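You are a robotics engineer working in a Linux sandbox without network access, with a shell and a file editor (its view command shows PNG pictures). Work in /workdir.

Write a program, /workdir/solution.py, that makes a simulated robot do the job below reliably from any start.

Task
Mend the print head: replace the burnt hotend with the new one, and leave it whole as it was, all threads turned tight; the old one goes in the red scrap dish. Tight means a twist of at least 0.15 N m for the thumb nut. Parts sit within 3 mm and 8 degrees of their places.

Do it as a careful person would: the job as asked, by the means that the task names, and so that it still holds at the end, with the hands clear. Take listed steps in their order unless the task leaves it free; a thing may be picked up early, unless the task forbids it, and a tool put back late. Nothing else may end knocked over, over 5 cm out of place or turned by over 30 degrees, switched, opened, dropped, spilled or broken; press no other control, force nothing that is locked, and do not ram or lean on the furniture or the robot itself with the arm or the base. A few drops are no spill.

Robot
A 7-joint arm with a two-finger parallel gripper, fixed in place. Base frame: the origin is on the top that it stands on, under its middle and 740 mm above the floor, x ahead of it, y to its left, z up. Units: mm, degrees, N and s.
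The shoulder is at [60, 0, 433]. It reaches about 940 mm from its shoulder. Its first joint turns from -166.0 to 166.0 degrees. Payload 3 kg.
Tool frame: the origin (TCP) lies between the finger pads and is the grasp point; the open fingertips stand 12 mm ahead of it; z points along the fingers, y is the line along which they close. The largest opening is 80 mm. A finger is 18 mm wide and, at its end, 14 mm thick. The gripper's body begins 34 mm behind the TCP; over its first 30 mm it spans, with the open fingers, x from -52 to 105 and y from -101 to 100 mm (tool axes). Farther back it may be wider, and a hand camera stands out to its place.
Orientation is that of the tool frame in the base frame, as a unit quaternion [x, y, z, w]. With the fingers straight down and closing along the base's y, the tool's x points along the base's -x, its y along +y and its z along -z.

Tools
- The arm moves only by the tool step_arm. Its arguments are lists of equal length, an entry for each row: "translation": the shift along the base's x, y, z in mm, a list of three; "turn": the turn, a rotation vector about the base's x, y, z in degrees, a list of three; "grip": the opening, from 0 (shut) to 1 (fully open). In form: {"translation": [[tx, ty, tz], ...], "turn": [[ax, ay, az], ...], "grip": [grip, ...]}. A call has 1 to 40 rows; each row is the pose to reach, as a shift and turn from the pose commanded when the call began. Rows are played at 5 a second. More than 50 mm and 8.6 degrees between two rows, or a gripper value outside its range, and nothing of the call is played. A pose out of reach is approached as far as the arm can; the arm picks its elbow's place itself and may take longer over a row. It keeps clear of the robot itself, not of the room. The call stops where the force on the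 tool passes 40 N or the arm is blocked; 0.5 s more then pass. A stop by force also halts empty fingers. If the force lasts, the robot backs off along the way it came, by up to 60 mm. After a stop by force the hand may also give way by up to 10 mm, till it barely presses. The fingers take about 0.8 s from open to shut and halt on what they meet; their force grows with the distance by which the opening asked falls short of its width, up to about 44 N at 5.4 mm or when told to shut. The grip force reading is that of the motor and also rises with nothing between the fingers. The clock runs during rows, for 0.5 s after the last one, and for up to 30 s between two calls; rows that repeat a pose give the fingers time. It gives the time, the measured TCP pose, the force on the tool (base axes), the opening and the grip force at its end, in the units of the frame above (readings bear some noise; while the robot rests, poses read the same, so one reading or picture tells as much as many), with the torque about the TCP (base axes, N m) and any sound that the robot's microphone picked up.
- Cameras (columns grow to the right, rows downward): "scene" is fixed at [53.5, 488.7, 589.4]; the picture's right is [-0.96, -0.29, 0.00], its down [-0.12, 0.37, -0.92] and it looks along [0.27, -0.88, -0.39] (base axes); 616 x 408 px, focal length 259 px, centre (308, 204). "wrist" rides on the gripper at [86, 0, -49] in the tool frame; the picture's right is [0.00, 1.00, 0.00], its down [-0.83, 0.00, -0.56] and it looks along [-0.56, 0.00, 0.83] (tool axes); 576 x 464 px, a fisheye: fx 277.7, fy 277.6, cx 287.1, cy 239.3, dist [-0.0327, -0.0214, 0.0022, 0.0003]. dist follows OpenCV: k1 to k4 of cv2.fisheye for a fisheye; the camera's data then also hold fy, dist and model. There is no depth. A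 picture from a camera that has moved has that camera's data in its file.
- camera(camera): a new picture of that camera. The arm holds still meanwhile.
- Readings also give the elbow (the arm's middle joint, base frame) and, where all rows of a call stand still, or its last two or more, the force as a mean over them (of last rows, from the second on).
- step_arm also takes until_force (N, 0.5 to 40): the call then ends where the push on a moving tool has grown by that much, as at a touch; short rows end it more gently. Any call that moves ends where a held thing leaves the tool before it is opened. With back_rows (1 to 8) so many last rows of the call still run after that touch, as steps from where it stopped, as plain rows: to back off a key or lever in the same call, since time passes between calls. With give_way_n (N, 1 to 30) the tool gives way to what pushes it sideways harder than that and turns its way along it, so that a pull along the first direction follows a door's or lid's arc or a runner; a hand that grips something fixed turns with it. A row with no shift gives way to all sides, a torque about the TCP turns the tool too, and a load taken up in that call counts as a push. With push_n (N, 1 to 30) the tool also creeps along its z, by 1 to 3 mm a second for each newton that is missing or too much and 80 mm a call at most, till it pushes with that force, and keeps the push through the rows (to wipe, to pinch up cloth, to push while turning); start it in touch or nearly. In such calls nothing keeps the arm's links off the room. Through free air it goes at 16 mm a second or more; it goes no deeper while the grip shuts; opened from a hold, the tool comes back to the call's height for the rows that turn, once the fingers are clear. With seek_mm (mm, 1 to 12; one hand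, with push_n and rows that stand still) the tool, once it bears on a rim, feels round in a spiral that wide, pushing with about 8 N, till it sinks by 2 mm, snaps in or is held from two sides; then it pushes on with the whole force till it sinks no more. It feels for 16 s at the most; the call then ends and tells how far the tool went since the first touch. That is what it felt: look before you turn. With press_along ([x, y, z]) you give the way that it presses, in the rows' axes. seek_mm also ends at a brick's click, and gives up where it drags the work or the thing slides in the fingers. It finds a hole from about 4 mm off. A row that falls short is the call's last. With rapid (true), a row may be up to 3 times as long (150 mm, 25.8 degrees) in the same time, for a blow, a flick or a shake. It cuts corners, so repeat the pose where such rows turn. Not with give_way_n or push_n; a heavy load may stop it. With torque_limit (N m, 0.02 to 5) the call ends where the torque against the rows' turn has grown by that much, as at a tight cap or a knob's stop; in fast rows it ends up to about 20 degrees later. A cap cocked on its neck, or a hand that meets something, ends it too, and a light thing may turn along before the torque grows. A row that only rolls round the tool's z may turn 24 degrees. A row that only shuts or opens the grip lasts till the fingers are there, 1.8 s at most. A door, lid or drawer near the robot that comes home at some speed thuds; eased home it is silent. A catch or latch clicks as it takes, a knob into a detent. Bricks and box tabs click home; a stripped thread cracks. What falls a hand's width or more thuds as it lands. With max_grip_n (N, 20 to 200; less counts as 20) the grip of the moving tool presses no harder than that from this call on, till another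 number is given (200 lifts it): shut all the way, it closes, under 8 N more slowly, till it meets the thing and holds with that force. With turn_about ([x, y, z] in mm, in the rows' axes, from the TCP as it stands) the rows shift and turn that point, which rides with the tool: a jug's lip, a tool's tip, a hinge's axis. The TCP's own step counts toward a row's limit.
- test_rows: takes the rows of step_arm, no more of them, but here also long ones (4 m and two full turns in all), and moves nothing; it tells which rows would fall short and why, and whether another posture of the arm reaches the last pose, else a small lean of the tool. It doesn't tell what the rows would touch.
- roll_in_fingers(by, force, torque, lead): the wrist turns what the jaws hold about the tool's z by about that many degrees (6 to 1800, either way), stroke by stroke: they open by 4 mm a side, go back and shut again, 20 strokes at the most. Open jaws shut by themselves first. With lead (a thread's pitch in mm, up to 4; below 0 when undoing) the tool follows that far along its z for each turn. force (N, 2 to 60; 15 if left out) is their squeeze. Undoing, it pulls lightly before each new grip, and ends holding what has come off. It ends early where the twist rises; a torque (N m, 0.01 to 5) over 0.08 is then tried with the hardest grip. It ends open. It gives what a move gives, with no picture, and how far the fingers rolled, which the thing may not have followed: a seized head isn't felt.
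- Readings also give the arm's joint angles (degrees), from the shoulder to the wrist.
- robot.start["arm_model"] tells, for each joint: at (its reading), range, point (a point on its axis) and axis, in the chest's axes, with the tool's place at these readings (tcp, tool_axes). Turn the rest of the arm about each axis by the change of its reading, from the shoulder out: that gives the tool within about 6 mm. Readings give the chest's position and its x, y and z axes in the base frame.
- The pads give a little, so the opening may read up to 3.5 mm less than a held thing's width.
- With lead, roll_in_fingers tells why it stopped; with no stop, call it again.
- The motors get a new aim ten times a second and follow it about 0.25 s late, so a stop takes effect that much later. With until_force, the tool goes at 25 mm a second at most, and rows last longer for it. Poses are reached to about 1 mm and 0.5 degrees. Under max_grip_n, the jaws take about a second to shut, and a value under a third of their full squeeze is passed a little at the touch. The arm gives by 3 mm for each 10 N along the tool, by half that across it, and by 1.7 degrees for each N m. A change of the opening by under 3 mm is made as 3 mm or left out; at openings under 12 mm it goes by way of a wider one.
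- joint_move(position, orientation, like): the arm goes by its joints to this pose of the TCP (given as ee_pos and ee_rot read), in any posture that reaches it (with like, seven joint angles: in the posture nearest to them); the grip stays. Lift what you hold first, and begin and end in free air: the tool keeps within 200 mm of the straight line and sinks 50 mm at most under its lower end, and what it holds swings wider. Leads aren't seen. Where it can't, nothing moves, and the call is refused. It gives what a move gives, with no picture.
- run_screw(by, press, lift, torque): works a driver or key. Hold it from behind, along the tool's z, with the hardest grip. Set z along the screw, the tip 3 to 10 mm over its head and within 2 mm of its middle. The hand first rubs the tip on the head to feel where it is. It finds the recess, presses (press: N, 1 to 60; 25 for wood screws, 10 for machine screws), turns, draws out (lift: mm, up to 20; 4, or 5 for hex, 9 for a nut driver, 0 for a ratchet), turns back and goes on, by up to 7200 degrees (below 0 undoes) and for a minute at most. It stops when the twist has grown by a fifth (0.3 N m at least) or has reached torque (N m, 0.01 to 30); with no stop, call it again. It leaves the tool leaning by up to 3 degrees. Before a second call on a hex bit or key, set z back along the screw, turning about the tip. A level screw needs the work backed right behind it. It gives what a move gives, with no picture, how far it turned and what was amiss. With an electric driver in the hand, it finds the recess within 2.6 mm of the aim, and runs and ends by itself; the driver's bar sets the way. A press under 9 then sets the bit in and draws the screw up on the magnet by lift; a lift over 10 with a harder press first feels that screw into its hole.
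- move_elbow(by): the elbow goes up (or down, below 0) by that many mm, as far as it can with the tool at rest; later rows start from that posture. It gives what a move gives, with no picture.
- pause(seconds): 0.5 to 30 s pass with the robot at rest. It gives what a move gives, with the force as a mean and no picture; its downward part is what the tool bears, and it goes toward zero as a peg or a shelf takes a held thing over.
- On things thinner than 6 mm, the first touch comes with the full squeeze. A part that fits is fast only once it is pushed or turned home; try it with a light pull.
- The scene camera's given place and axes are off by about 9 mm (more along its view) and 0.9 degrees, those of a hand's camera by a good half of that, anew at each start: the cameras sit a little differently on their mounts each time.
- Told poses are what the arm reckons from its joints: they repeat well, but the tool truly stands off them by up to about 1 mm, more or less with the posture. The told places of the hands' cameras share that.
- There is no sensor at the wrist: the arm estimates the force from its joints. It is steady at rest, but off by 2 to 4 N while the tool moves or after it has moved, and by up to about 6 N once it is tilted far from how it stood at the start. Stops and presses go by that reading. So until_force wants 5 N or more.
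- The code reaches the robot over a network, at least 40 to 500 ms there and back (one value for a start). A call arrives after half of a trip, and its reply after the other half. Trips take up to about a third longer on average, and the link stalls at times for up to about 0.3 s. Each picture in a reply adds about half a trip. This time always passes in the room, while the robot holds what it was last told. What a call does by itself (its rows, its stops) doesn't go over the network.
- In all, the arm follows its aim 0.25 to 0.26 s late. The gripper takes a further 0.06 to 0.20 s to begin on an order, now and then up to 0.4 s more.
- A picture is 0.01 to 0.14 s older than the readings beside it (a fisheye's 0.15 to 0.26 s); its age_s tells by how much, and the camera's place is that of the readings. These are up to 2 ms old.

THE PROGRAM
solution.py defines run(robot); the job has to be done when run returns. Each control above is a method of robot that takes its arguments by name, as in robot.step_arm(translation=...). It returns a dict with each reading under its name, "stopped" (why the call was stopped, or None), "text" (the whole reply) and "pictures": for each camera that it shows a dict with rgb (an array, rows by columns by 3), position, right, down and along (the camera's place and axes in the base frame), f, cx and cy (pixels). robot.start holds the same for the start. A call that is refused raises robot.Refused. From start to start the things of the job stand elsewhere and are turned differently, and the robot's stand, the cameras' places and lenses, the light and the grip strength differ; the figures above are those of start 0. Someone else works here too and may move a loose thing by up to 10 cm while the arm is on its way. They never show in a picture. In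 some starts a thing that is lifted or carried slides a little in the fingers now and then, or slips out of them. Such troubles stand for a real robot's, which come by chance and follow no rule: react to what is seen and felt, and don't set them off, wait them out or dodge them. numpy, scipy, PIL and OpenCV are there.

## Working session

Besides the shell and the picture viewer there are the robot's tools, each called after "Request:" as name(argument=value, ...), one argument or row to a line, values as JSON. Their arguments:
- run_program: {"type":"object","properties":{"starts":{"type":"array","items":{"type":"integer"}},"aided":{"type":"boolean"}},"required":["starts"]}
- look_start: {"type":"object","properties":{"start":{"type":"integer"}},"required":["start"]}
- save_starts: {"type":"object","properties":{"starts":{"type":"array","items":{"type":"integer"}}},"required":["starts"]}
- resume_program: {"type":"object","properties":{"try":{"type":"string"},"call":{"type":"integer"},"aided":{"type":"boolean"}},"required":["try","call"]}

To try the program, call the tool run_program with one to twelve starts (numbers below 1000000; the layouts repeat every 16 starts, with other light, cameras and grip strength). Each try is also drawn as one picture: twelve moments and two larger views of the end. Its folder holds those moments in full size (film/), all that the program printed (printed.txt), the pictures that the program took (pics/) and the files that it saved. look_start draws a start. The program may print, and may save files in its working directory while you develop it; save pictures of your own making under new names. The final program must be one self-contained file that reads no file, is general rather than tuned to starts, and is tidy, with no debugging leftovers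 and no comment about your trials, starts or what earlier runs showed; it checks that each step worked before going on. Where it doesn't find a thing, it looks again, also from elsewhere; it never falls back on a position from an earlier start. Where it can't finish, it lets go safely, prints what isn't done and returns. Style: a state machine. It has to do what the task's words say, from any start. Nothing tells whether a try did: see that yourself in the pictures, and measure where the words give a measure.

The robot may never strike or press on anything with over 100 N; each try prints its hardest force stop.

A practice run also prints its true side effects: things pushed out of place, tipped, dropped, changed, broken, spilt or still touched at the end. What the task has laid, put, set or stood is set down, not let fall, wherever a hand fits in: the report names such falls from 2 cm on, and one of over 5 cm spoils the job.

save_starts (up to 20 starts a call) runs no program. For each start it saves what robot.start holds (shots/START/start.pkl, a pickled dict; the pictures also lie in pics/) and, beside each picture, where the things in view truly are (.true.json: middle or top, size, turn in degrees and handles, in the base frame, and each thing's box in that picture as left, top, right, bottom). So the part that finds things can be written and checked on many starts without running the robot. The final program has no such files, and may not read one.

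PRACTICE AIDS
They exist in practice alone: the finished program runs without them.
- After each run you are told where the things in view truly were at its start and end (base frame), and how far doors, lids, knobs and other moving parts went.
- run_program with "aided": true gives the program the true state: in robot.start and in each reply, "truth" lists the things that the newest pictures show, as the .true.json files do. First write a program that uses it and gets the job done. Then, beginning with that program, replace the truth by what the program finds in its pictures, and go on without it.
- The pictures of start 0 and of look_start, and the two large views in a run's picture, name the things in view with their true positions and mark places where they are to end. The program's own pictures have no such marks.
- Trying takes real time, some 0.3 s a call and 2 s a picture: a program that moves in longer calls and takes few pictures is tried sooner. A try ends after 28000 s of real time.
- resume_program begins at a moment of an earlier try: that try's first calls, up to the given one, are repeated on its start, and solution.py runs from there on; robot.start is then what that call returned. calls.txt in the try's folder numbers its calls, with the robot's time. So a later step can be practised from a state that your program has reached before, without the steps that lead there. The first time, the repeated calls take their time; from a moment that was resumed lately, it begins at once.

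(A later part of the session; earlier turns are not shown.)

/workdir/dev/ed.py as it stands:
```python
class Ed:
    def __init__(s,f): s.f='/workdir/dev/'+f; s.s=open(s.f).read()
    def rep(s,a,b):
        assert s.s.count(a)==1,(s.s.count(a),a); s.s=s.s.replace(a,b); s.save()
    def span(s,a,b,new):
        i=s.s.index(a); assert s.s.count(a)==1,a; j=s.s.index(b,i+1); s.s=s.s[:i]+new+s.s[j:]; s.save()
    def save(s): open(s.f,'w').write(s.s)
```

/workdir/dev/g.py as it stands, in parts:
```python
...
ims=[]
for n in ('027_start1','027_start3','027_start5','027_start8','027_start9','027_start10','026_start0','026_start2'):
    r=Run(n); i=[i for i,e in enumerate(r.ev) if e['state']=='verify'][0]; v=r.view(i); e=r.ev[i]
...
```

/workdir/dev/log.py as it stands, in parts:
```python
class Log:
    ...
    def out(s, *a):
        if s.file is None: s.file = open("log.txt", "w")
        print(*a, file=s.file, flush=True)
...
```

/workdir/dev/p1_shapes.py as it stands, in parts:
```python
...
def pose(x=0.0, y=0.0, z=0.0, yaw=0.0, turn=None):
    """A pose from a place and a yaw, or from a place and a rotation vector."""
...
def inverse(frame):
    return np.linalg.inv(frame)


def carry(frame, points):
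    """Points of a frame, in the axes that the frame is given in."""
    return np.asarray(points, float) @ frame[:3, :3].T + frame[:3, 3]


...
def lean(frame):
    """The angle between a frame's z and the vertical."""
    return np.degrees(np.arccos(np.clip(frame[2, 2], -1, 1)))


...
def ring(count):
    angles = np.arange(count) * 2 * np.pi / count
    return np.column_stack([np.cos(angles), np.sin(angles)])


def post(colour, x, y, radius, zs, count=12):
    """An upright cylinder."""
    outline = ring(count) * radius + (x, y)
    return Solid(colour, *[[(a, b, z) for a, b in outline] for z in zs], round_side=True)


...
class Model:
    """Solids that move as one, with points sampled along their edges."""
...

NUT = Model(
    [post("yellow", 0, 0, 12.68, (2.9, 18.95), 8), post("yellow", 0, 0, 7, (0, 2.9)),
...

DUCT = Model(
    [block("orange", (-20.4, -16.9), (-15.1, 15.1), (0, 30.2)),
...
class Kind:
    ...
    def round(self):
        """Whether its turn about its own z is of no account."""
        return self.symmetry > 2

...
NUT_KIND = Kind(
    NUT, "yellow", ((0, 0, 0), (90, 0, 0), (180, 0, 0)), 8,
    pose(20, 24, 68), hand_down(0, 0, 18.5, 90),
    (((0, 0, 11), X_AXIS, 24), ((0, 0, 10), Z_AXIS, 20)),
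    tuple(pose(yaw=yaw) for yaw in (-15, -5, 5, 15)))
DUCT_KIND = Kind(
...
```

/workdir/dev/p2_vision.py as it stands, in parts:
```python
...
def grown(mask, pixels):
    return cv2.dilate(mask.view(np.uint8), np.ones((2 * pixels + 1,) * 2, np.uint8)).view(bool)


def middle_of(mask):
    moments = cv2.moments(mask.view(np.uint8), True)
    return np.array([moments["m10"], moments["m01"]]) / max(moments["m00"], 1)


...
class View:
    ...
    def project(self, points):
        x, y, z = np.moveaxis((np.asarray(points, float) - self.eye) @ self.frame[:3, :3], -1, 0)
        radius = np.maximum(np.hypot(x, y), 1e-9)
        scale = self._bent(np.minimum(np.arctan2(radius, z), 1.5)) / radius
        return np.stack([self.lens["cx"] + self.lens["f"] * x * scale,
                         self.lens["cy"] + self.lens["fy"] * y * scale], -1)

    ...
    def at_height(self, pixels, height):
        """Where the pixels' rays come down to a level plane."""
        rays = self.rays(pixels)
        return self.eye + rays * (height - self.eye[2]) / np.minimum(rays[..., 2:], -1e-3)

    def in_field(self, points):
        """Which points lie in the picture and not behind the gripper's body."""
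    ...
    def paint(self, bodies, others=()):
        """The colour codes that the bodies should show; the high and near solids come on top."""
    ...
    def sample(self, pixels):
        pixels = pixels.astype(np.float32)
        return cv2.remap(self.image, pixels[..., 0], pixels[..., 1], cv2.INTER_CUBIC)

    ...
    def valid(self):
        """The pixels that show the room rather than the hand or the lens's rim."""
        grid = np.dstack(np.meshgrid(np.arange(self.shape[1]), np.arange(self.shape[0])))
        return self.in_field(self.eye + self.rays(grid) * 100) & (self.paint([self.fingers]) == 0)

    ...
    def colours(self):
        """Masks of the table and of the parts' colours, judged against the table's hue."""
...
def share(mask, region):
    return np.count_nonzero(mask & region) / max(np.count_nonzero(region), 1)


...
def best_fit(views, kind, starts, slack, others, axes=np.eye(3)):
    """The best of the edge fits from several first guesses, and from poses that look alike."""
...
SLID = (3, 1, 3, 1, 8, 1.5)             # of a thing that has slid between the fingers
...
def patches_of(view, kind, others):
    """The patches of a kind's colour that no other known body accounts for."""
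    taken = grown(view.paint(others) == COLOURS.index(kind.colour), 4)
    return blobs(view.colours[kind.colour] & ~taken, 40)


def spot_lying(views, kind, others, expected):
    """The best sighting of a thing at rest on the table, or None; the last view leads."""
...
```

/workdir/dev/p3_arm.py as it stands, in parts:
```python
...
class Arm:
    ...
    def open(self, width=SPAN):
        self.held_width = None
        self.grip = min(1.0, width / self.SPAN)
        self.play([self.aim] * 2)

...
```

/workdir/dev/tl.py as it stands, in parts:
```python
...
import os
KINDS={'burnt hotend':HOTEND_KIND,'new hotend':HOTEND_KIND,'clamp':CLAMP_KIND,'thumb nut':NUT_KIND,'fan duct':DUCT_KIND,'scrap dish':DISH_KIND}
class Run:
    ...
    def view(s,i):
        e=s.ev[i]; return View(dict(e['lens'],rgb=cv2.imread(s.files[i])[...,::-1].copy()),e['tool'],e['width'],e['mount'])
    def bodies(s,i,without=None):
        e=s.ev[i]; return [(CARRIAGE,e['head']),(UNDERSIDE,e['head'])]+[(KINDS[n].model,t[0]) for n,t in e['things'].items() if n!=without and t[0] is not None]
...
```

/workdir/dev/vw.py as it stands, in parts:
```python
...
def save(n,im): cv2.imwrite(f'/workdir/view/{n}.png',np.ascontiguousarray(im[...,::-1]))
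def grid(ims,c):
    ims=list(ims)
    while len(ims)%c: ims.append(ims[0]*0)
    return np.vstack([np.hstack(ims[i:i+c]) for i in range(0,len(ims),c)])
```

View /workdir/view/a.png

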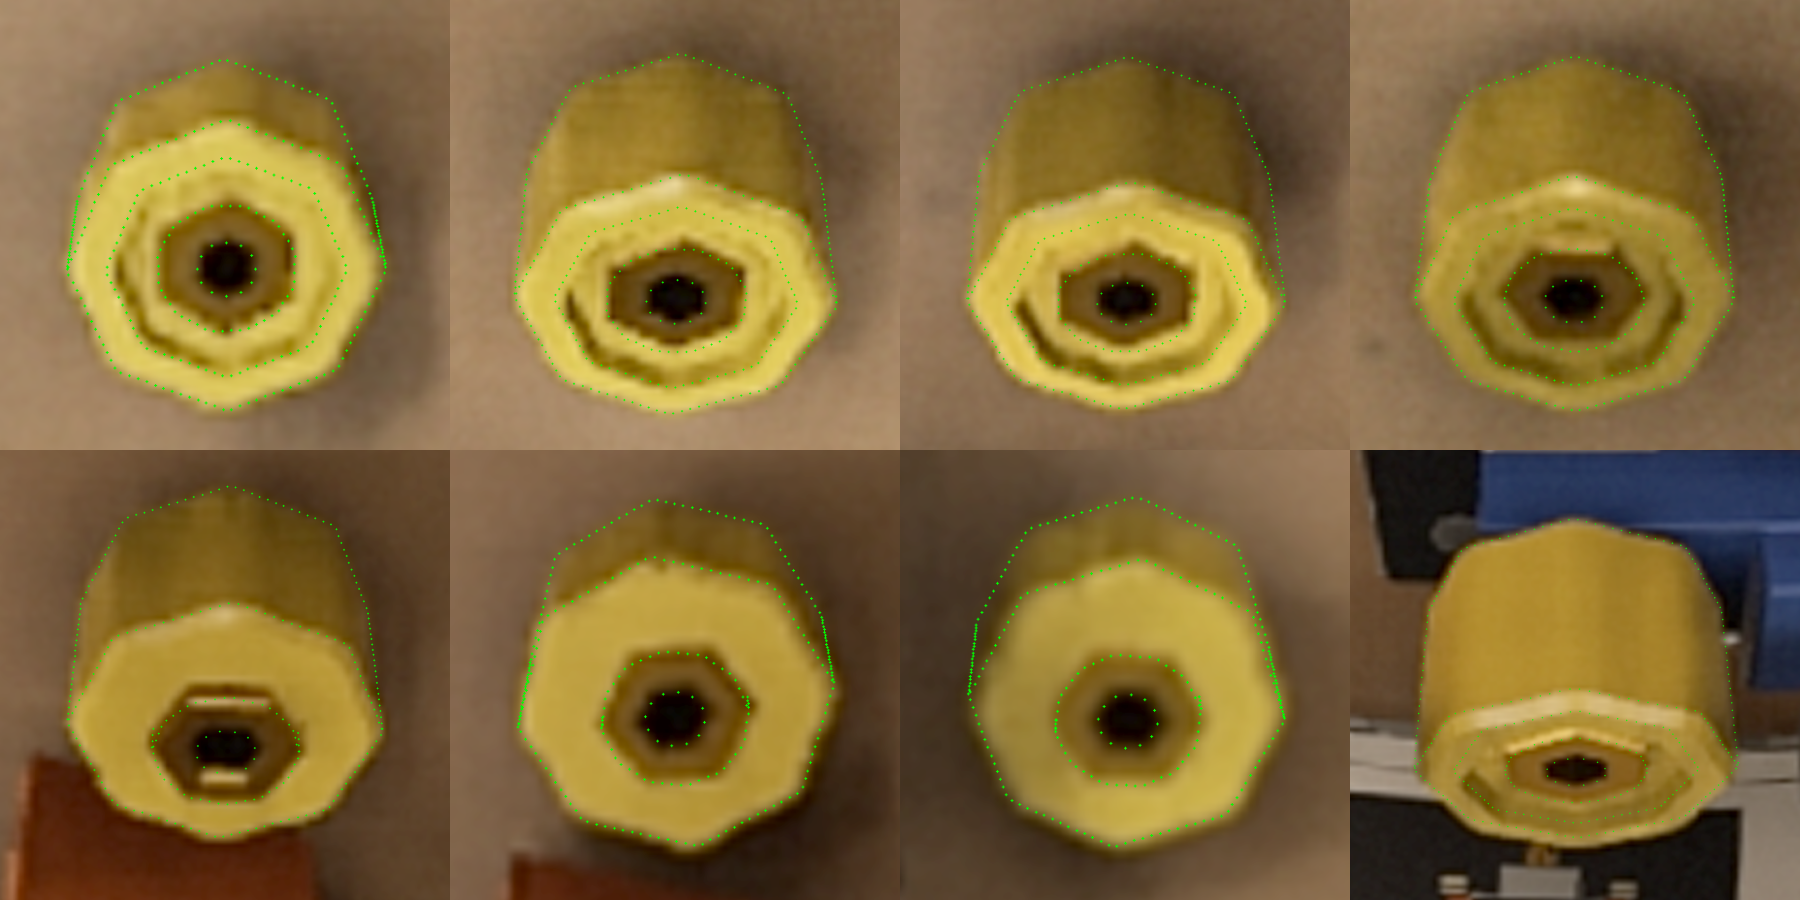

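```bash
cd /workdir/dev; python - <<'E'
from ed import Ed
e=Ed('p1_shapes.py')
e.span('NUT = Model(','DUCT = Model(','''NUT_ENDS = 2.6, 18.95       # of its octagonal body; a brass boss stands out below
NUT = Model(
    [post("yellow", 0, 0, 12.68, NUT_ENDS, 8), post("yellow", 0, 0, 5.6, (0, 18.96)),
     post("black", 0, 0, 2.4, (-0.01, 18.97))], spacing=0.7)

''')
E
cat > /tmp/a.py <<'E'
exec(open('/workdir/dev/tl.py').read())
def depth(view,frame):
    eye=carry(inverse(frame),view.eye); top=eye[2]>10
    z=NUT_ENDS[int(top)]
    pts=np.concatenate([np.arange(6,11.1,.25)[None,:,None]*ring(24)[:,None],np.full((24,21,1),z)],2)
    L=view.sample(view.project(carry(frame,pts)))[...,:2].sum(2)+10
    wall=np.minimum(np.maximum.accumulate(L,1),np.maximum.accumulate(L[:,::-1],1)[:,::-1])
    d=(1-L/wall).max(1)
    return np.percentile(d,[50,65,80]),abs(eye[2]-z)/np.linalg.norm(eye-(0,0,z)),np.linalg.norm(eye)
for name in sorted(os.listdir('/workdir/runs')):
    if name<'027': continue
    r=Run(name)
    for i,e in enumerate(r.ev):
        t=e['things']['thumb nut']
        if e['part']=='thumb nut' and (name!='028_start4' or i<38) and (name!='028_start10' or i<29):
            v=r.view(i)
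            if e['state'] in('pick_up','locate'):
                s=spot_lying([v],NUT_KIND,r.bodies(i,'thumb nut'),None)
            else:
                f=e['tool']@e['hold'] if e['hold'] is not None else e['head']@NUT_KIND.seat
                s=best_fit([v],NUT_KIND,[f],SLID,r.bodies(i,'thumb nut'),e['tool'][:3,:3])
            if s: d=depth(v,s.frame); print(name,i,e['state'],f'{s.support:.2f} {s.agreement:.2f} lean {lean(s.frame):.0f}',d[0],f'cos {d[1]:.2f} d {d[2]:.0f}')
E
python /tmp/a.py > /tmp/o.txt; sort -k3,3 -k9,9 /tmp/o.txt | awk '{print}' | cut -c5-100 | pr -2 -t -w 190
```

```text
start5 29 insert 0.70 0.91 lean 2 [0.1	0.14 0.19] cos 0.52 d 110			       start5 27 pick_up 0.68 0.86 lean 0 [0.11 0.24 0.31] cos 0.93 d 191
start4 37 insert 0.60 0.89 lean 2 [0.02 0.02 0.03] cos 0.46 d 101			       start6 31 pick_up 0.66 0.79 lean 0 [0.03 0.24 0.4 ] cos 0.75 d 151
start6 32 insert 0.68 0.89 lean 2 [0.01 0.03 0.09] cos 0.52 d 116			       start9 25 pick_up 0.61 0.84 lean 0 [0.07 0.25 0.34] cos 0.73 d 146
start4 31 insert 0.60 0.88 lean 2 [0.01 0.04 0.05] cos 0.46 d 101			       start6 30 pick_up 0.62 0.73 lean 0 [0.06 0.25 0.28] cos 0.91 d 197
start8 29 insert 0.70 0.90 lean 2 [0.04 0.05 0.16] cos 0.50 d 104			       start15 36 pick_up 0.76 0.83 lean 0 [0.05 0.26 0.33] cos 0.92 d 187
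start1 29 insert 0.64 0.91 lean 2 [0.03 0.07 0.17] cos 0.42 d 102			       start3 27 pick_up 0.70 0.86 lean 0 [0.15 0.27 0.44] cos 0.93 d 195
start10 34 insert 0.54 0.90 lean 3 [0.04 0.1  0.19] cos 0.39 d 104			       start11 26 pick_up 0.69 0.85 lean 0 [0.16 0.27 0.47] cos 0.74 d 144
start9 26 insert 0.70 0.88 lean 2 [0.03 0.1  0.18] cos 0.50 d 110			       start12 25 pick_up 0.64 0.85 lean 0 [0.14 0.28 0.38] cos 0.91 d 184
start13 30 insert 0.51 0.92 lean 3 [0.06 0.12 0.22] cos 0.40 d 96			       start13 29 pick_up 0.74 0.86 lean 0 [0.22 0.28 0.36] cos 0.75 d 135
start3 29 insert 0.70 0.93 lean 1 [0.08 0.14 0.21] cos 0.54 d 113			       start5 28 pick_up 0.63 0.86 lean 0 [0.18 0.29 0.47] cos 0.75 d 146
start12 27 insert 0.69 0.90 lean 2 [0.05 0.15 0.28] cos 0.43 d 106			       start11 31 pick_up 0.77 0.85 lean 0 [0.17 0.29 0.37] cos 0.74 d 144
start15 38 insert 0.69 0.89 lean 2 [0.08 0.16 0.22] cos 0.48 d 107			       start1 27 pick_up 0.63 0.84 lean 0 [0.08 0.31 0.49] cos 0.91 d 179
start16 39 insert 0.66 0.89 lean 2 [0.09 0.16 0.37] cos 0.53 d 111			       start3 28 pick_up 0.64 0.86 lean 0 [0.17 0.31 0.5 ] cos 0.77 d 150
start11 27 insert 0.52 0.90 lean 3 [0.09 0.17 0.28] cos 0.41 d 105			       start13 28 pick_up 0.81 0.85 lean 0 [0.13 0.31 0.37] cos 0.93 d 182
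start11 32 insert 0.73 0.90 lean 2 [0.11 0.17 0.35] cos 0.49 d 108			       start10 31 pick_up 0.60 0.84 lean 0 [0.19 0.34 0.53] cos 0.73 d 143
start10 10 locate 0.54 0.78 lean 0 [0.	 0.   0.01] cos 0.65 d 254			       start10 33 pick_up 0.68 0.85 lean 0 [0.21 0.34 0.45] cos 0.73 d 143
start4 10 locate 0.57 0.81 lean 0 [0.	0.   0.01] cos 0.86 d 191			       start15 37 pick_up 0.73 0.86 lean 0 [0.23 0.34 0.37] cos 0.74 d 142
start10 9 locate 0.55 0.75 lean 0 [0. 0. 0.] cos 0.57 d 284				       start12 26 pick_up 0.63 0.83 lean 0 [0.23 0.35 0.44] cos 0.71 d 139
start4 9 locate 0.78 0.83 lean 180 [0. 0. 0.] cos 0.96 d 156				       start12 8 take_off 0.73 0.88 lean 2 [0.2	 0.25 0.29] cos 0.48 d 109
start16 10 locate 0.78 0.82 lean 0 [0.01 0.08 0.11] cos 0.92 d 194			       start6 8 take_off 0.67 0.83 lean 1 [0.03 0.07 0.16] cos 0.54 d 120
start16 11 locate 0.77 0.83 lean 0 [0.02 0.11 0.26] cos 0.93 d 194			       start9 8 take_off 0.73 0.86 lean 2 [0.07 0.09 0.11] cos 0.52 d 115
start15 11 locate 0.70 0.84 lean 0 [0.08 0.16 0.23] cos 0.92 d 187			       start1 8 take_off 0.73 0.92 lean 1 [0.06 0.11 0.23] cos 0.43 d 106
start15 10 locate 0.73 0.85 lean 0 [0.07 0.17 0.26] cos 0.92 d 188			       start6 10 take_off 0.67 0.84 lean 1 [0.05 0.12 0.16] cos 0.54 d 121
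start11 29 park 0.47 0.87 lean 3 [0.   0.02 0.07] cos 0.08 d 102			       start10 8 take_off 0.76 0.85 lean 2 [0.11 0.14 0.2 ] cos 0.52 d 112
start1 9 park 0.51 0.86 lean 5 [0.01 0.02 0.1 ] cos 0.36 d 109				       start10 8 take_off 0.77 0.86 lean 1 [0.08 0.15 0.21] cos 0.48 d 113
start4 32 park 0.52 0.93 lean 5 [0.02 0.02 0.04] cos 0.34 d 96				       start4 8 take_off 0.73 0.89 lean 2 [0.13 0.16 0.25] cos 0.50 d 104
start6 9 park 0.63 0.89 lean 1 [0.02 0.04 0.13] cos 0.54 d 121				       start16 8 take_off 0.72 0.91 lean 1 [0.08 0.18 0.37] cos 0.57 d 114
start4 9 park 0.71 0.90 lean 1 [0.03 0.05 0.1 ] cos 0.46 d 103				       start8 9 take_off 0.75 0.86 lean 2 [0.17 0.2  0.24] cos 0.54 d 109
start9 9 park 0.49 0.88 lean 4 [0.04 0.05 0.06] cos 0.44 d 110				       start13 8 take_off 0.75 0.89 lean 2 [0.19 0.2  0.27] cos 0.53 d 103
start12 9 park 0.69 0.89 lean 2 [0.04 0.05 0.1 ] cos 0.48 d 107				       start3 8 take_off 0.73 0.89 lean 1 [0.17 0.21 0.28] cos 0.59 d 116
start10 9 park 0.56 0.88 lean 4 [0.04 0.06 0.1 ] cos 0.45 d 106				       start5 8 take_off 0.77 0.89 lean 1 [0.17 0.21 0.25] cos 0.55 d 114
start11 9 park 0.68 0.92 lean 0 [0.04 0.06 0.15] cos 0.51 d 114				       start15 8 take_off 0.72 0.88 lean 1 [0.19 0.23 0.25] cos 0.52 d 111
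start6 11 park 0.53 0.89 lean 4 [0.03 0.11 0.15] cos 0.48 d 115				       start4 8 take_off 0.75 0.89 lean 2 [0.17 0.24 0.26] cos 0.50 d 104
start15 9 park 0.38 0.85 lean 6 [0.08 0.12 0.21] cos 0.40 d 102				       start11 8 take_off 0.76 0.88 lean 2 [0.18 0.26 0.35] cos 0.53 d 112
start16 9 park 0.66 0.96 lean 2 [0.08 0.13 0.21] cos 0.57 d 113				       start9 27 verify 0.73 0.85 lean 2 [0.07 0.09 0.17] cos 0.61 d 142
start3 9 park 0.66 0.96 lean 1 [0.07 0.14 0.22] cos 0.55 d 119				       start9 28 verify 0.69 0.92 lean 2 [0.05 0.1  0.23] cos 0.63 d 141
start5 9 park 0.72 0.96 lean 1 [0.11 0.14 0.29] cos 0.51 d 115				       start16 41 verify 0.75 0.87 lean 2 [0.04 0.1  0.24] cos 0.67 d 141
start11 28 park 0.62 0.88 lean 12 [0.08 0.16 0.2 ] cos 0.28 d 104			       start16 40 verify 0.69 0.85 lean 1 [0.09 0.11 0.22] cos 0.65 d 143
start13 9 park 0.68 0.96 lean 1 [0.13 0.18 0.25] cos 0.47 d 105				       start12 28 verify 0.77 0.87 lean 1 [0.09 0.14 0.27] cos 0.58 d 138
start8 10 park 0.34 0.84 lean 5 [0.13 0.19 0.29] cos 0.44 d 96				       start8 30 verify 0.75 0.86 lean 1 [0.12 0.15 0.24] cos 0.62 d 138
start10 28 pick_up 0.59 0.83 lean 0 [0.	  0.   0.01] cos 0.92 d 188			       start1 31 verify 0.66 0.91 lean 1 [0.12 0.16 0.47] cos 0.54 d 134
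start4 29 pick_up 0.62 0.83 lean 0 [0.	 0.   0.01] cos 0.93 d 181			       start15 39 verify 0.77 0.89 lean 1 [0.13 0.18 0.24] cos 0.60 d 141
start4 35 pick_up 0.50 0.85 lean 0 [0.	 0.01 0.01] cos 0.72 d 131			       start13 32 verify 0.72 0.93 lean 1 [0.07 0.2  0.4 ] cos 0.63 d 130
start10 30 pick_up 0.64 0.85 lean 0 [0.1  0.23 0.3 ] cos 0.92 d 187			       start15 40 verify 0.67 0.95 lean 2 [0.13 0.2  0.36] cos 0.63 d 137
start8 28 pick_up 0.67 0.84 lean 0 [0.1	 0.26 0.44] cos 0.76 d 141			       start6 33 verify 0.68 0.81 lean 1 [0.08 0.2  0.42] cos 0.62 d 151
start1 28 pick_up 0.61 0.82 lean 0 [0.1	 0.46 0.69] cos 0.71 d 135			       start10 35 verify 0.72 0.86 lean 0 [0.14 0.21 0.26] cos 0.60 d 141
start10 26 pick_up 0.57 0.85 lean 0 [0. 0. 0.] cos 0.91 d 187				       start1 30 verify 0.69 0.86 lean 1 [0.17 0.22 0.39] cos 0.54 d 134
start10 27 pick_up 0.53 0.84 lean 0 [0. 0. 0.] cos 0.92 d 187				       start6 34 verify 0.65 0.89 lean 2 [0.05 0.22 0.51] cos 0.66 d 145
start4 33 pick_up 0.67 0.87 lean 0 [0.01 0.01 0.01] cos 0.92 d 181			       start5 31 verify 0.74 0.93 lean 2 [0.08 0.23 0.52] cos 0.65 d 142
start4 34 pick_up 0.51 0.86 lean 0 [0.01 0.01 0.02] cos 0.74 d 135			       start10 36 verify 0.63 0.89 lean 2 [0.06 0.24 0.4 ] cos 0.62 d 138
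start4 36 pick_up 0.58 0.86 lean 0 [0.01 0.01 0.02] cos 0.73 d 135			       start11 33 verify 0.76 0.89 lean 1 [0.12 0.24 0.32] cos 0.62 d 141
start4 30 pick_up 0.59 0.85 lean 0 [0.01 0.02 0.02] cos 0.74 d 135			       start11 34 verify 0.73 0.95 lean 1 [0.13 0.25 0.44] cos 0.64 d 139
start16 37 pick_up 0.74 0.81 lean 0 [0.01 0.04 0.14] cos 0.93 d 194			       start8 31 verify 0.71 0.94 lean 1 [0.15 0.27 0.38] cos 0.64 d 134
start16 38 pick_up 0.71 0.83 lean 0 [0.05 0.08 0.26] cos 0.77 d 147			       start13 31 verify 0.73 0.90 lean 1 [0.19 0.27 0.32] cos 0.62 d 132
start9 24 pick_up 0.80 0.85 lean 0 [0.04 0.09 0.16] cos 0.91 d 190			       start3 31 verify 0.70 0.95 lean 1 [0.12 0.28 0.59] cos 0.68 d 143
start11 25 pick_up 0.72 0.86 lean 0 [0.14 0.17 0.33] cos 0.92 d 189			       start12 29 verify 0.76 0.95 lean 2 [0.15 0.29 0.36] cos 0.61 d 135
start11 30 pick_up 0.79 0.85 lean 0 [0.12 0.18 0.23] cos 0.92 d 189			       start5 30 verify 0.75 0.88 lean 1 [0.28 0.35 0.41] cos 0.64 d 143
start10 32 pick_up 0.67 0.84 lean 0 [0.04 0.21 0.32] cos 0.91 d 188			       start3 30 verify 0.73 0.91 lean 1 [0.16 0.37 0.47] cos 0.65 d 147
start8 27 pick_up 0.71 0.84 lean 0 [0.08 0.22 0.3 ] cos 0.92 d 187
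```

```bash
cd /workdir/dev; python - <<'E'
from ed import Ed
e=Ed('p1_shapes.py')
e.rep('''     post("black", 0, 0, 2.4, (-0.01, 18.97))], spacing=0.7)''','''     post("black", 0, 0, 2.4, (-0.01, 0)), post("black", 0, 0, 2.4, (18.96, 18.97))], spacing=0.7)''')
e.rep('''    tuple(pose(yaw=yaw) for yaw in (-15, -5, 5, 15)))''','''    (*[pose(yaw=yaw) for yaw in (-15, -5, 5, 15)], pose(z=NUT_ENDS[1], turn=(180, 0, 0))))''')
E
cat > /tmp/a.py <<'E'
exec(open('/workdir/dev/tl.py').read())
rows=[]
for name in sorted(os.listdir('/workdir/runs')):
    if name<'027_start5': continue
    r=Run(name)
    for i,e in enumerate(r.ev):
        if e['state'] not in('pick_up','locate','discard','inspect') : continue
        v=r.view(i)
        for part in ('thumb nut','fan duct','clamp','new hotend'):
            t=e['things'][part]
            if t[1]!='TABLE' or t[0] is None: continue
            k=KINDS[part]; o=r.bodies(i,part); known=v.paint(o)>0
            for b in patches_of(v,k,o):
                P=v.at_height(middle_of(b),12); d=np.linalg.norm(P-v.eye)
                area=b.sum()*(d/v.lens['f']/k.model.radius)**2
                if d>800 or not .15<area<4: continue
                ring_=grown(b,12)&~grown(b,4)&v.valid
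                real=np.linalg.norm((P-carry(t[0],k.model.middle))[:2])<35
                rows.append((name,i,part,real,share(v.colours['table']|known,ring_),carry(inverse(e['head']),P)[:2].round()))
pickle.dump(rows,open('/tmp/rows.pkl','wb'))
for part in ('thumb nut','fan duct','clamp','new hotend'):
  for real in (True,False):
    x=[q[4] for q in rows if q[2]==part and q[3]==real]; print(part,real,len(x),np.histogram(x,np.arange(0,1.11,.1))[0])
for q in rows:
    if q[3] and q[4]<.55: print('low real',q)
c=collections.Counter((q[0],q[2],tuple((q[5]/40).round()*40)) for q in rows if not q[3] and q[4]>.45)
for k,n in c.items(): print(k,n)
E
time python /tmp/a.py | sed 's/np.float64//g' | cut -c1-150
```

```text
thumb nut True 89 [ 8  0  0  0  0  0  1  0  8 28 44]
thumb nut False 105 [41  6  2  2  0  1  3  2  1 22 25]
fan duct True 138 [ 0  0  0  0  1  1 10 58 55 11  2]
fan duct False 232 [104  30   7   4   1   1   5   6  10  55   9]
clamp True 42 [ 0  0  0  0  0  0  0  1  0 12 29]
clamp False 59 [37 10  3  2  1  1  3  1  0  1  0]
new hotend True 51 [ 0  0  0  0  0  0  3  3 26 17  2]
new hotend False 19 [4 2 0 0 1 0 3 2 1 6 0]
low real ('028_start4', 41, 'thumb nut', np.True_, (0.05393835616438356), array([ 48., 237.]))
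low real ('028_start4', 42, 'thumb nut', np.True_, (0.05152027027027027), array([ 48., 237.]))
low real ('028_start4', 43, 'thumb nut', np.True_, (0.05), array([ 50., 238.]))
low real ('028_start4', 44, 'thumb nut', np.True_, (0.05574324324324324), array([ 49., 237.]))
low real ('028_start4', 45, 'thumb nut', np.True_, (0.05565068493150685), array([ 48., 237.]))
low real ('028_start4', 46, 'thumb nut', np.True_, (0.052226027397260275), array([ 49., 237.]))
low real ('028_start4', 47, 'thumb nut', np.True_, (0.059075342465753425), array([ 49., 237.]))
low real ('028_start4', 48, 'thumb nut', np.True_, (0.0475), array([ 49., 236.]))
low real ('028_start6', 92, 'fan duct', np.True_, (0.4899298483819869), array([-553.,  268.]))
('028_start10', 'fan duct', ((-560.0), (280.0))) 1
('028_start10', 'thumb nut', ((-80.0), (-0.0))) 3
('028_start10', 'fan duct', ((200.0), (120.0))) 1
('028_start10', 'fan duct', ((200.0), (80.0))) 1
('028_start10', 'thumb nut', ((680.0), (160.0))) 1
('028_start10', 'fan duct', ((-640.0), (280.0))) 1
('028_start10', 'thumb nut', ((40.0), (0.0))) 1
('028_start10', 'fan duct', ((80.0), (-80.0))) 1
('028_start10', 'thumb nut', ((80.0), (40.0))) 1
('028_start11', 'new hotend', ((320.0), (-40.0))) 1
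('028_start11', 'new hotend', ((280.0), (-40.0))) 1
('028_start11', 'clamp', ((-760.0), (120.0))) 1
('028_start11', 'thumb nut', ((-240.0), (-80.0))) 1
('028_start11', 'thumb nut', ((80.0), (40.0))) 1
('028_start11', 'thumb nut', ((-0.0), (0.0))) 1
('028_start11', 'fan duct', ((200.0), (-40.0))) 2
('028_start11', 'thumb nut', ((0.0), (40.0))) 1
('028_start11', 'thumb nut', ((40.0), (0.0))) 1
('028_start11', 'fan duct', ((-480.0), (320.0))) 1
('028_start11', 'fan duct', ((200.0), (40.0))) 1
('028_start12', 'new hotend', ((280.0), (80.0))) 1
('028_start12', 'clamp', ((-760.0), (200.0))) 1
('028_start12', 'thumb nut', ((-120.0), (40.0))) 1
('028_start12', 'clamp', ((-720.0), (120.0))) 1
('028_start12', 'thumb nut', ((-0.0), (0.0))) 1
('028_start12', 'thumb nut', ((40.0), (0.0))) 1
('028_start12', 'fan duct', ((160.0), (80.0))) 1
('028_start12', 'thumb nut', ((120.0), (40.0))) 1
('028_start12', 'fan duct', ((160.0), (40.0))) 1
('028_start13', 'thumb nut', ((520.0), (320.0))) 1
('028_start13', 'thumb nut', ((160.0), (-160.0))) 1
('028_start13', 'thumb nut', ((40.0), (0.0))) 1
('028_start13', 'fan duct', ((120.0), (0.0))) 2
('028_start13', 'thumb nut', ((-0.0), (0.0))) 1
('028_start13', 'thumb nut', ((-0.0), (80.0))) 1
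('028_start15', 'new hotend', ((240.0), (-80.0))) 1
('028_start15', 'clamp', ((-760.0), (240.0))) 1
('028_start15', 'new hotend', ((-240.0), (80.0))) 1
('028_start15', 'fan duct', ((-520.0), (320.0))) 1
('028_start15', 'fan duct', ((160.0), (0.0))) 1
('028_start15', 'thumb nut', ((-0.0), (-200.0))) 1
('028_start15', 'thumb nut', ((40.0), (0.0))) 1
('028_start15', 'thumb nut', ((120.0), (40.0))) 1
('028_start15', 'fan duct', ((160.0), (-80.0))) 1
('028_start15', 'thumb nut', ((-0.0), (0.0))) 1
('028_start15', 'fan duct', ((160.0), (-40.0))) 1
('028_start15', 'thumb nut', ((-0.0), (40.0))) 1
('028_start15', 'fan duct', ((200.0), (-80.0))) 1
('028_start16', 'thumb nut', ((120.0), (40.0))) 5
('028_start16', 'thumb nut', ((120.0), (200.0))) 1
('028_start16', 'fan duct', ((240.0), (-40.0))) 1
('028_start16', 'new hotend', ((320.0), (-80.0))) 1
('028_start16', 'fan duct', ((520.0), (40.0))) 1
('028_start16', 'new hotend', ((480.0), (40.0))) 1
('028_start16', 'new hotend', ((480.0), (0.0))) 1
('028_start16', 'thumb nut', ((320.0), (160.0))) 1
('028_start16', 'fan duct', ((520.0), (80.0))) 1
('028_start16', 'new hotend', ((480.0), (80.0))) 1
('028_start16', 'thumb nut', ((80.0), (200.0))) 1
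('028_start16', 'new hotend', ((240.0), (-0.0))) 1
('028_start16', 'thumb nut', ((560.0), (320.0))) 1
('028_start16', 'fan duct', ((440.0), (40.0))) 1
('028_start16', 'new hotend', ((400.0), (80.0))) 1
('028_start16', 'fan duct', ((440.0), (0.0))) 1
('028_start16', 'new hotend', ((680.0), (120.0))) 1
('028_start16', 'thumb nut', ((40.0), (-0.0))) 1
('028_start16', 'fan duct', ((200.0), (-40.0))) 1
('028_start16', 'thumb nut', ((-0.0), (-0.0))) 2
('028_start4', 'fan duct', ((-520.0), (360.0))) 1
('028_start4', 'fan duct', ((80.0), (-80.0))) 2
('028_start4', 'thumb nut', ((560.0), (320.0))) 3
('028_start4', 'fan duct', ((160.0), (160.0))) 1
('028_start4', 'fan duct', ((160.0), (120.0))) 1
('028_start4', 'thumb nut', ((-160.0), (-400.0))) 1
('028_start4', 'thumb nut', ((40.0), (-160.0))) 1
('028_start4', 'fan duct', ((160.0), (-80.0))) 1
('028_start4', 'thumb nut', ((40.0), (0.0))) 3
('028_start4', 'thumb nut', ((120.0), (80.0))) 3
('028_start4', 'thumb nut', ((0.0), (0.0))) 5
('028_start6', 'fan duct', ((200.0), (120.0))) 1
('028_start6', 'fan duct', ((-80.0), (-40.0))) 2
('028_start6', 'fan duct', ((-200.0), (280.0))) 2
('028_start6', 'clamp', ((-80.0), (400.0))) 1
('028_start6', 'fan duct', ((200.0), (40.0))) 1
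('028_start6', 'fan duct', ((-240.0), (280.0))) 1
('028_start6', 'clamp', ((-120.0), (400.0))) 1
('028_start6', 'fan duct', ((-560.0), (280.0))) 2
('028_start6', 'fan duct', ((80.0), (-40.0))) 14
('028_start6', 'clamp', ((200.0), (360.0))) 1
('028_start6', 'fan duct', ((80.0), (-80.0))) 22
('028_start6', 'fan duct', ((240.0), (0.0))) 1
('028_start6', 'thumb nut', ((40.0), (80.0))) 1
('028_start6', 'fan duct', ((280.0), (40.0))) 1
('028_start6', 'fan duct', ((-480.0), (280.0))) 1
('028_start6', 'fan duct', ((-560.0), (360.0))) 1
('028_start6', 'fan duct', ((-0.0), (-160.0))) 3
('028_start6', 'fan duct', ((-520.0), (240.0))) 1
('028_start6', 'fan duct', ((-600.0), (80.0))) 1
('028_start6', 'fan duct', ((-440.0), (400.0))) 1
('028_start6', 'fan duct', ((-480.0), (360.0))) 1
real	0m27.083s
user	0m24.560s
sys	0m2.070s
```

```bash
cd /workdir/dev; cat > /tmp/a.py <<'E'
exec(open('/workdir/dev/tl.py').read())
from vw import plane
ims=[]
for name in ('028_start6','028_start10','028_start4','028_start16','028_start11','028_start13'):
    r=Run(name); h=r.ev[-1]['head']
    u,w=np.meshgrid(np.arange(-600,600,2.),np.arange(600,-600,-2.)); P=carry(h,np.dstack([u,w,u*0]))
    best=np.full(u.shape,-1.); out=np.zeros((*u.shape,3),np.uint8)
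    for i,e in enumerate(r.ev):
        if e['tool'][2,3]<170 : continue
        v=r.view(i); ok=v.in_field(P); px=v.project(P).astype(np.float32); q=v.eye[2]/np.linalg.norm(P-v.eye,axis=2)*ok-(~ok)
        ok2=cv2.remap(v.valid.astype(np.uint8),px[...,0],px[...,1],cv2.INTER_NEAREST)>0
        m=(q>best)&ok&ok2; out[m]=cv2.remap(v.lens['rgb'],px[...,0],px[...,1],cv2.INTER_LINEAR)[m]; best[m]=q[m]
    cv2.circle(out,(300,300),215,(0,255,0),1); b=carry(inverse(h),(0,0,0)); cv2.circle(out,(int(300+b[0]/2),int(300-b[1]/2)),8,(255,0,0),-1)
    cv2.putText(out,name,(5,20),0,.7,(255,255,0),2); ims.append(out)
save('a',grid(ims,3))
E
python /tmp/a.py
```

```text
(no output)
```

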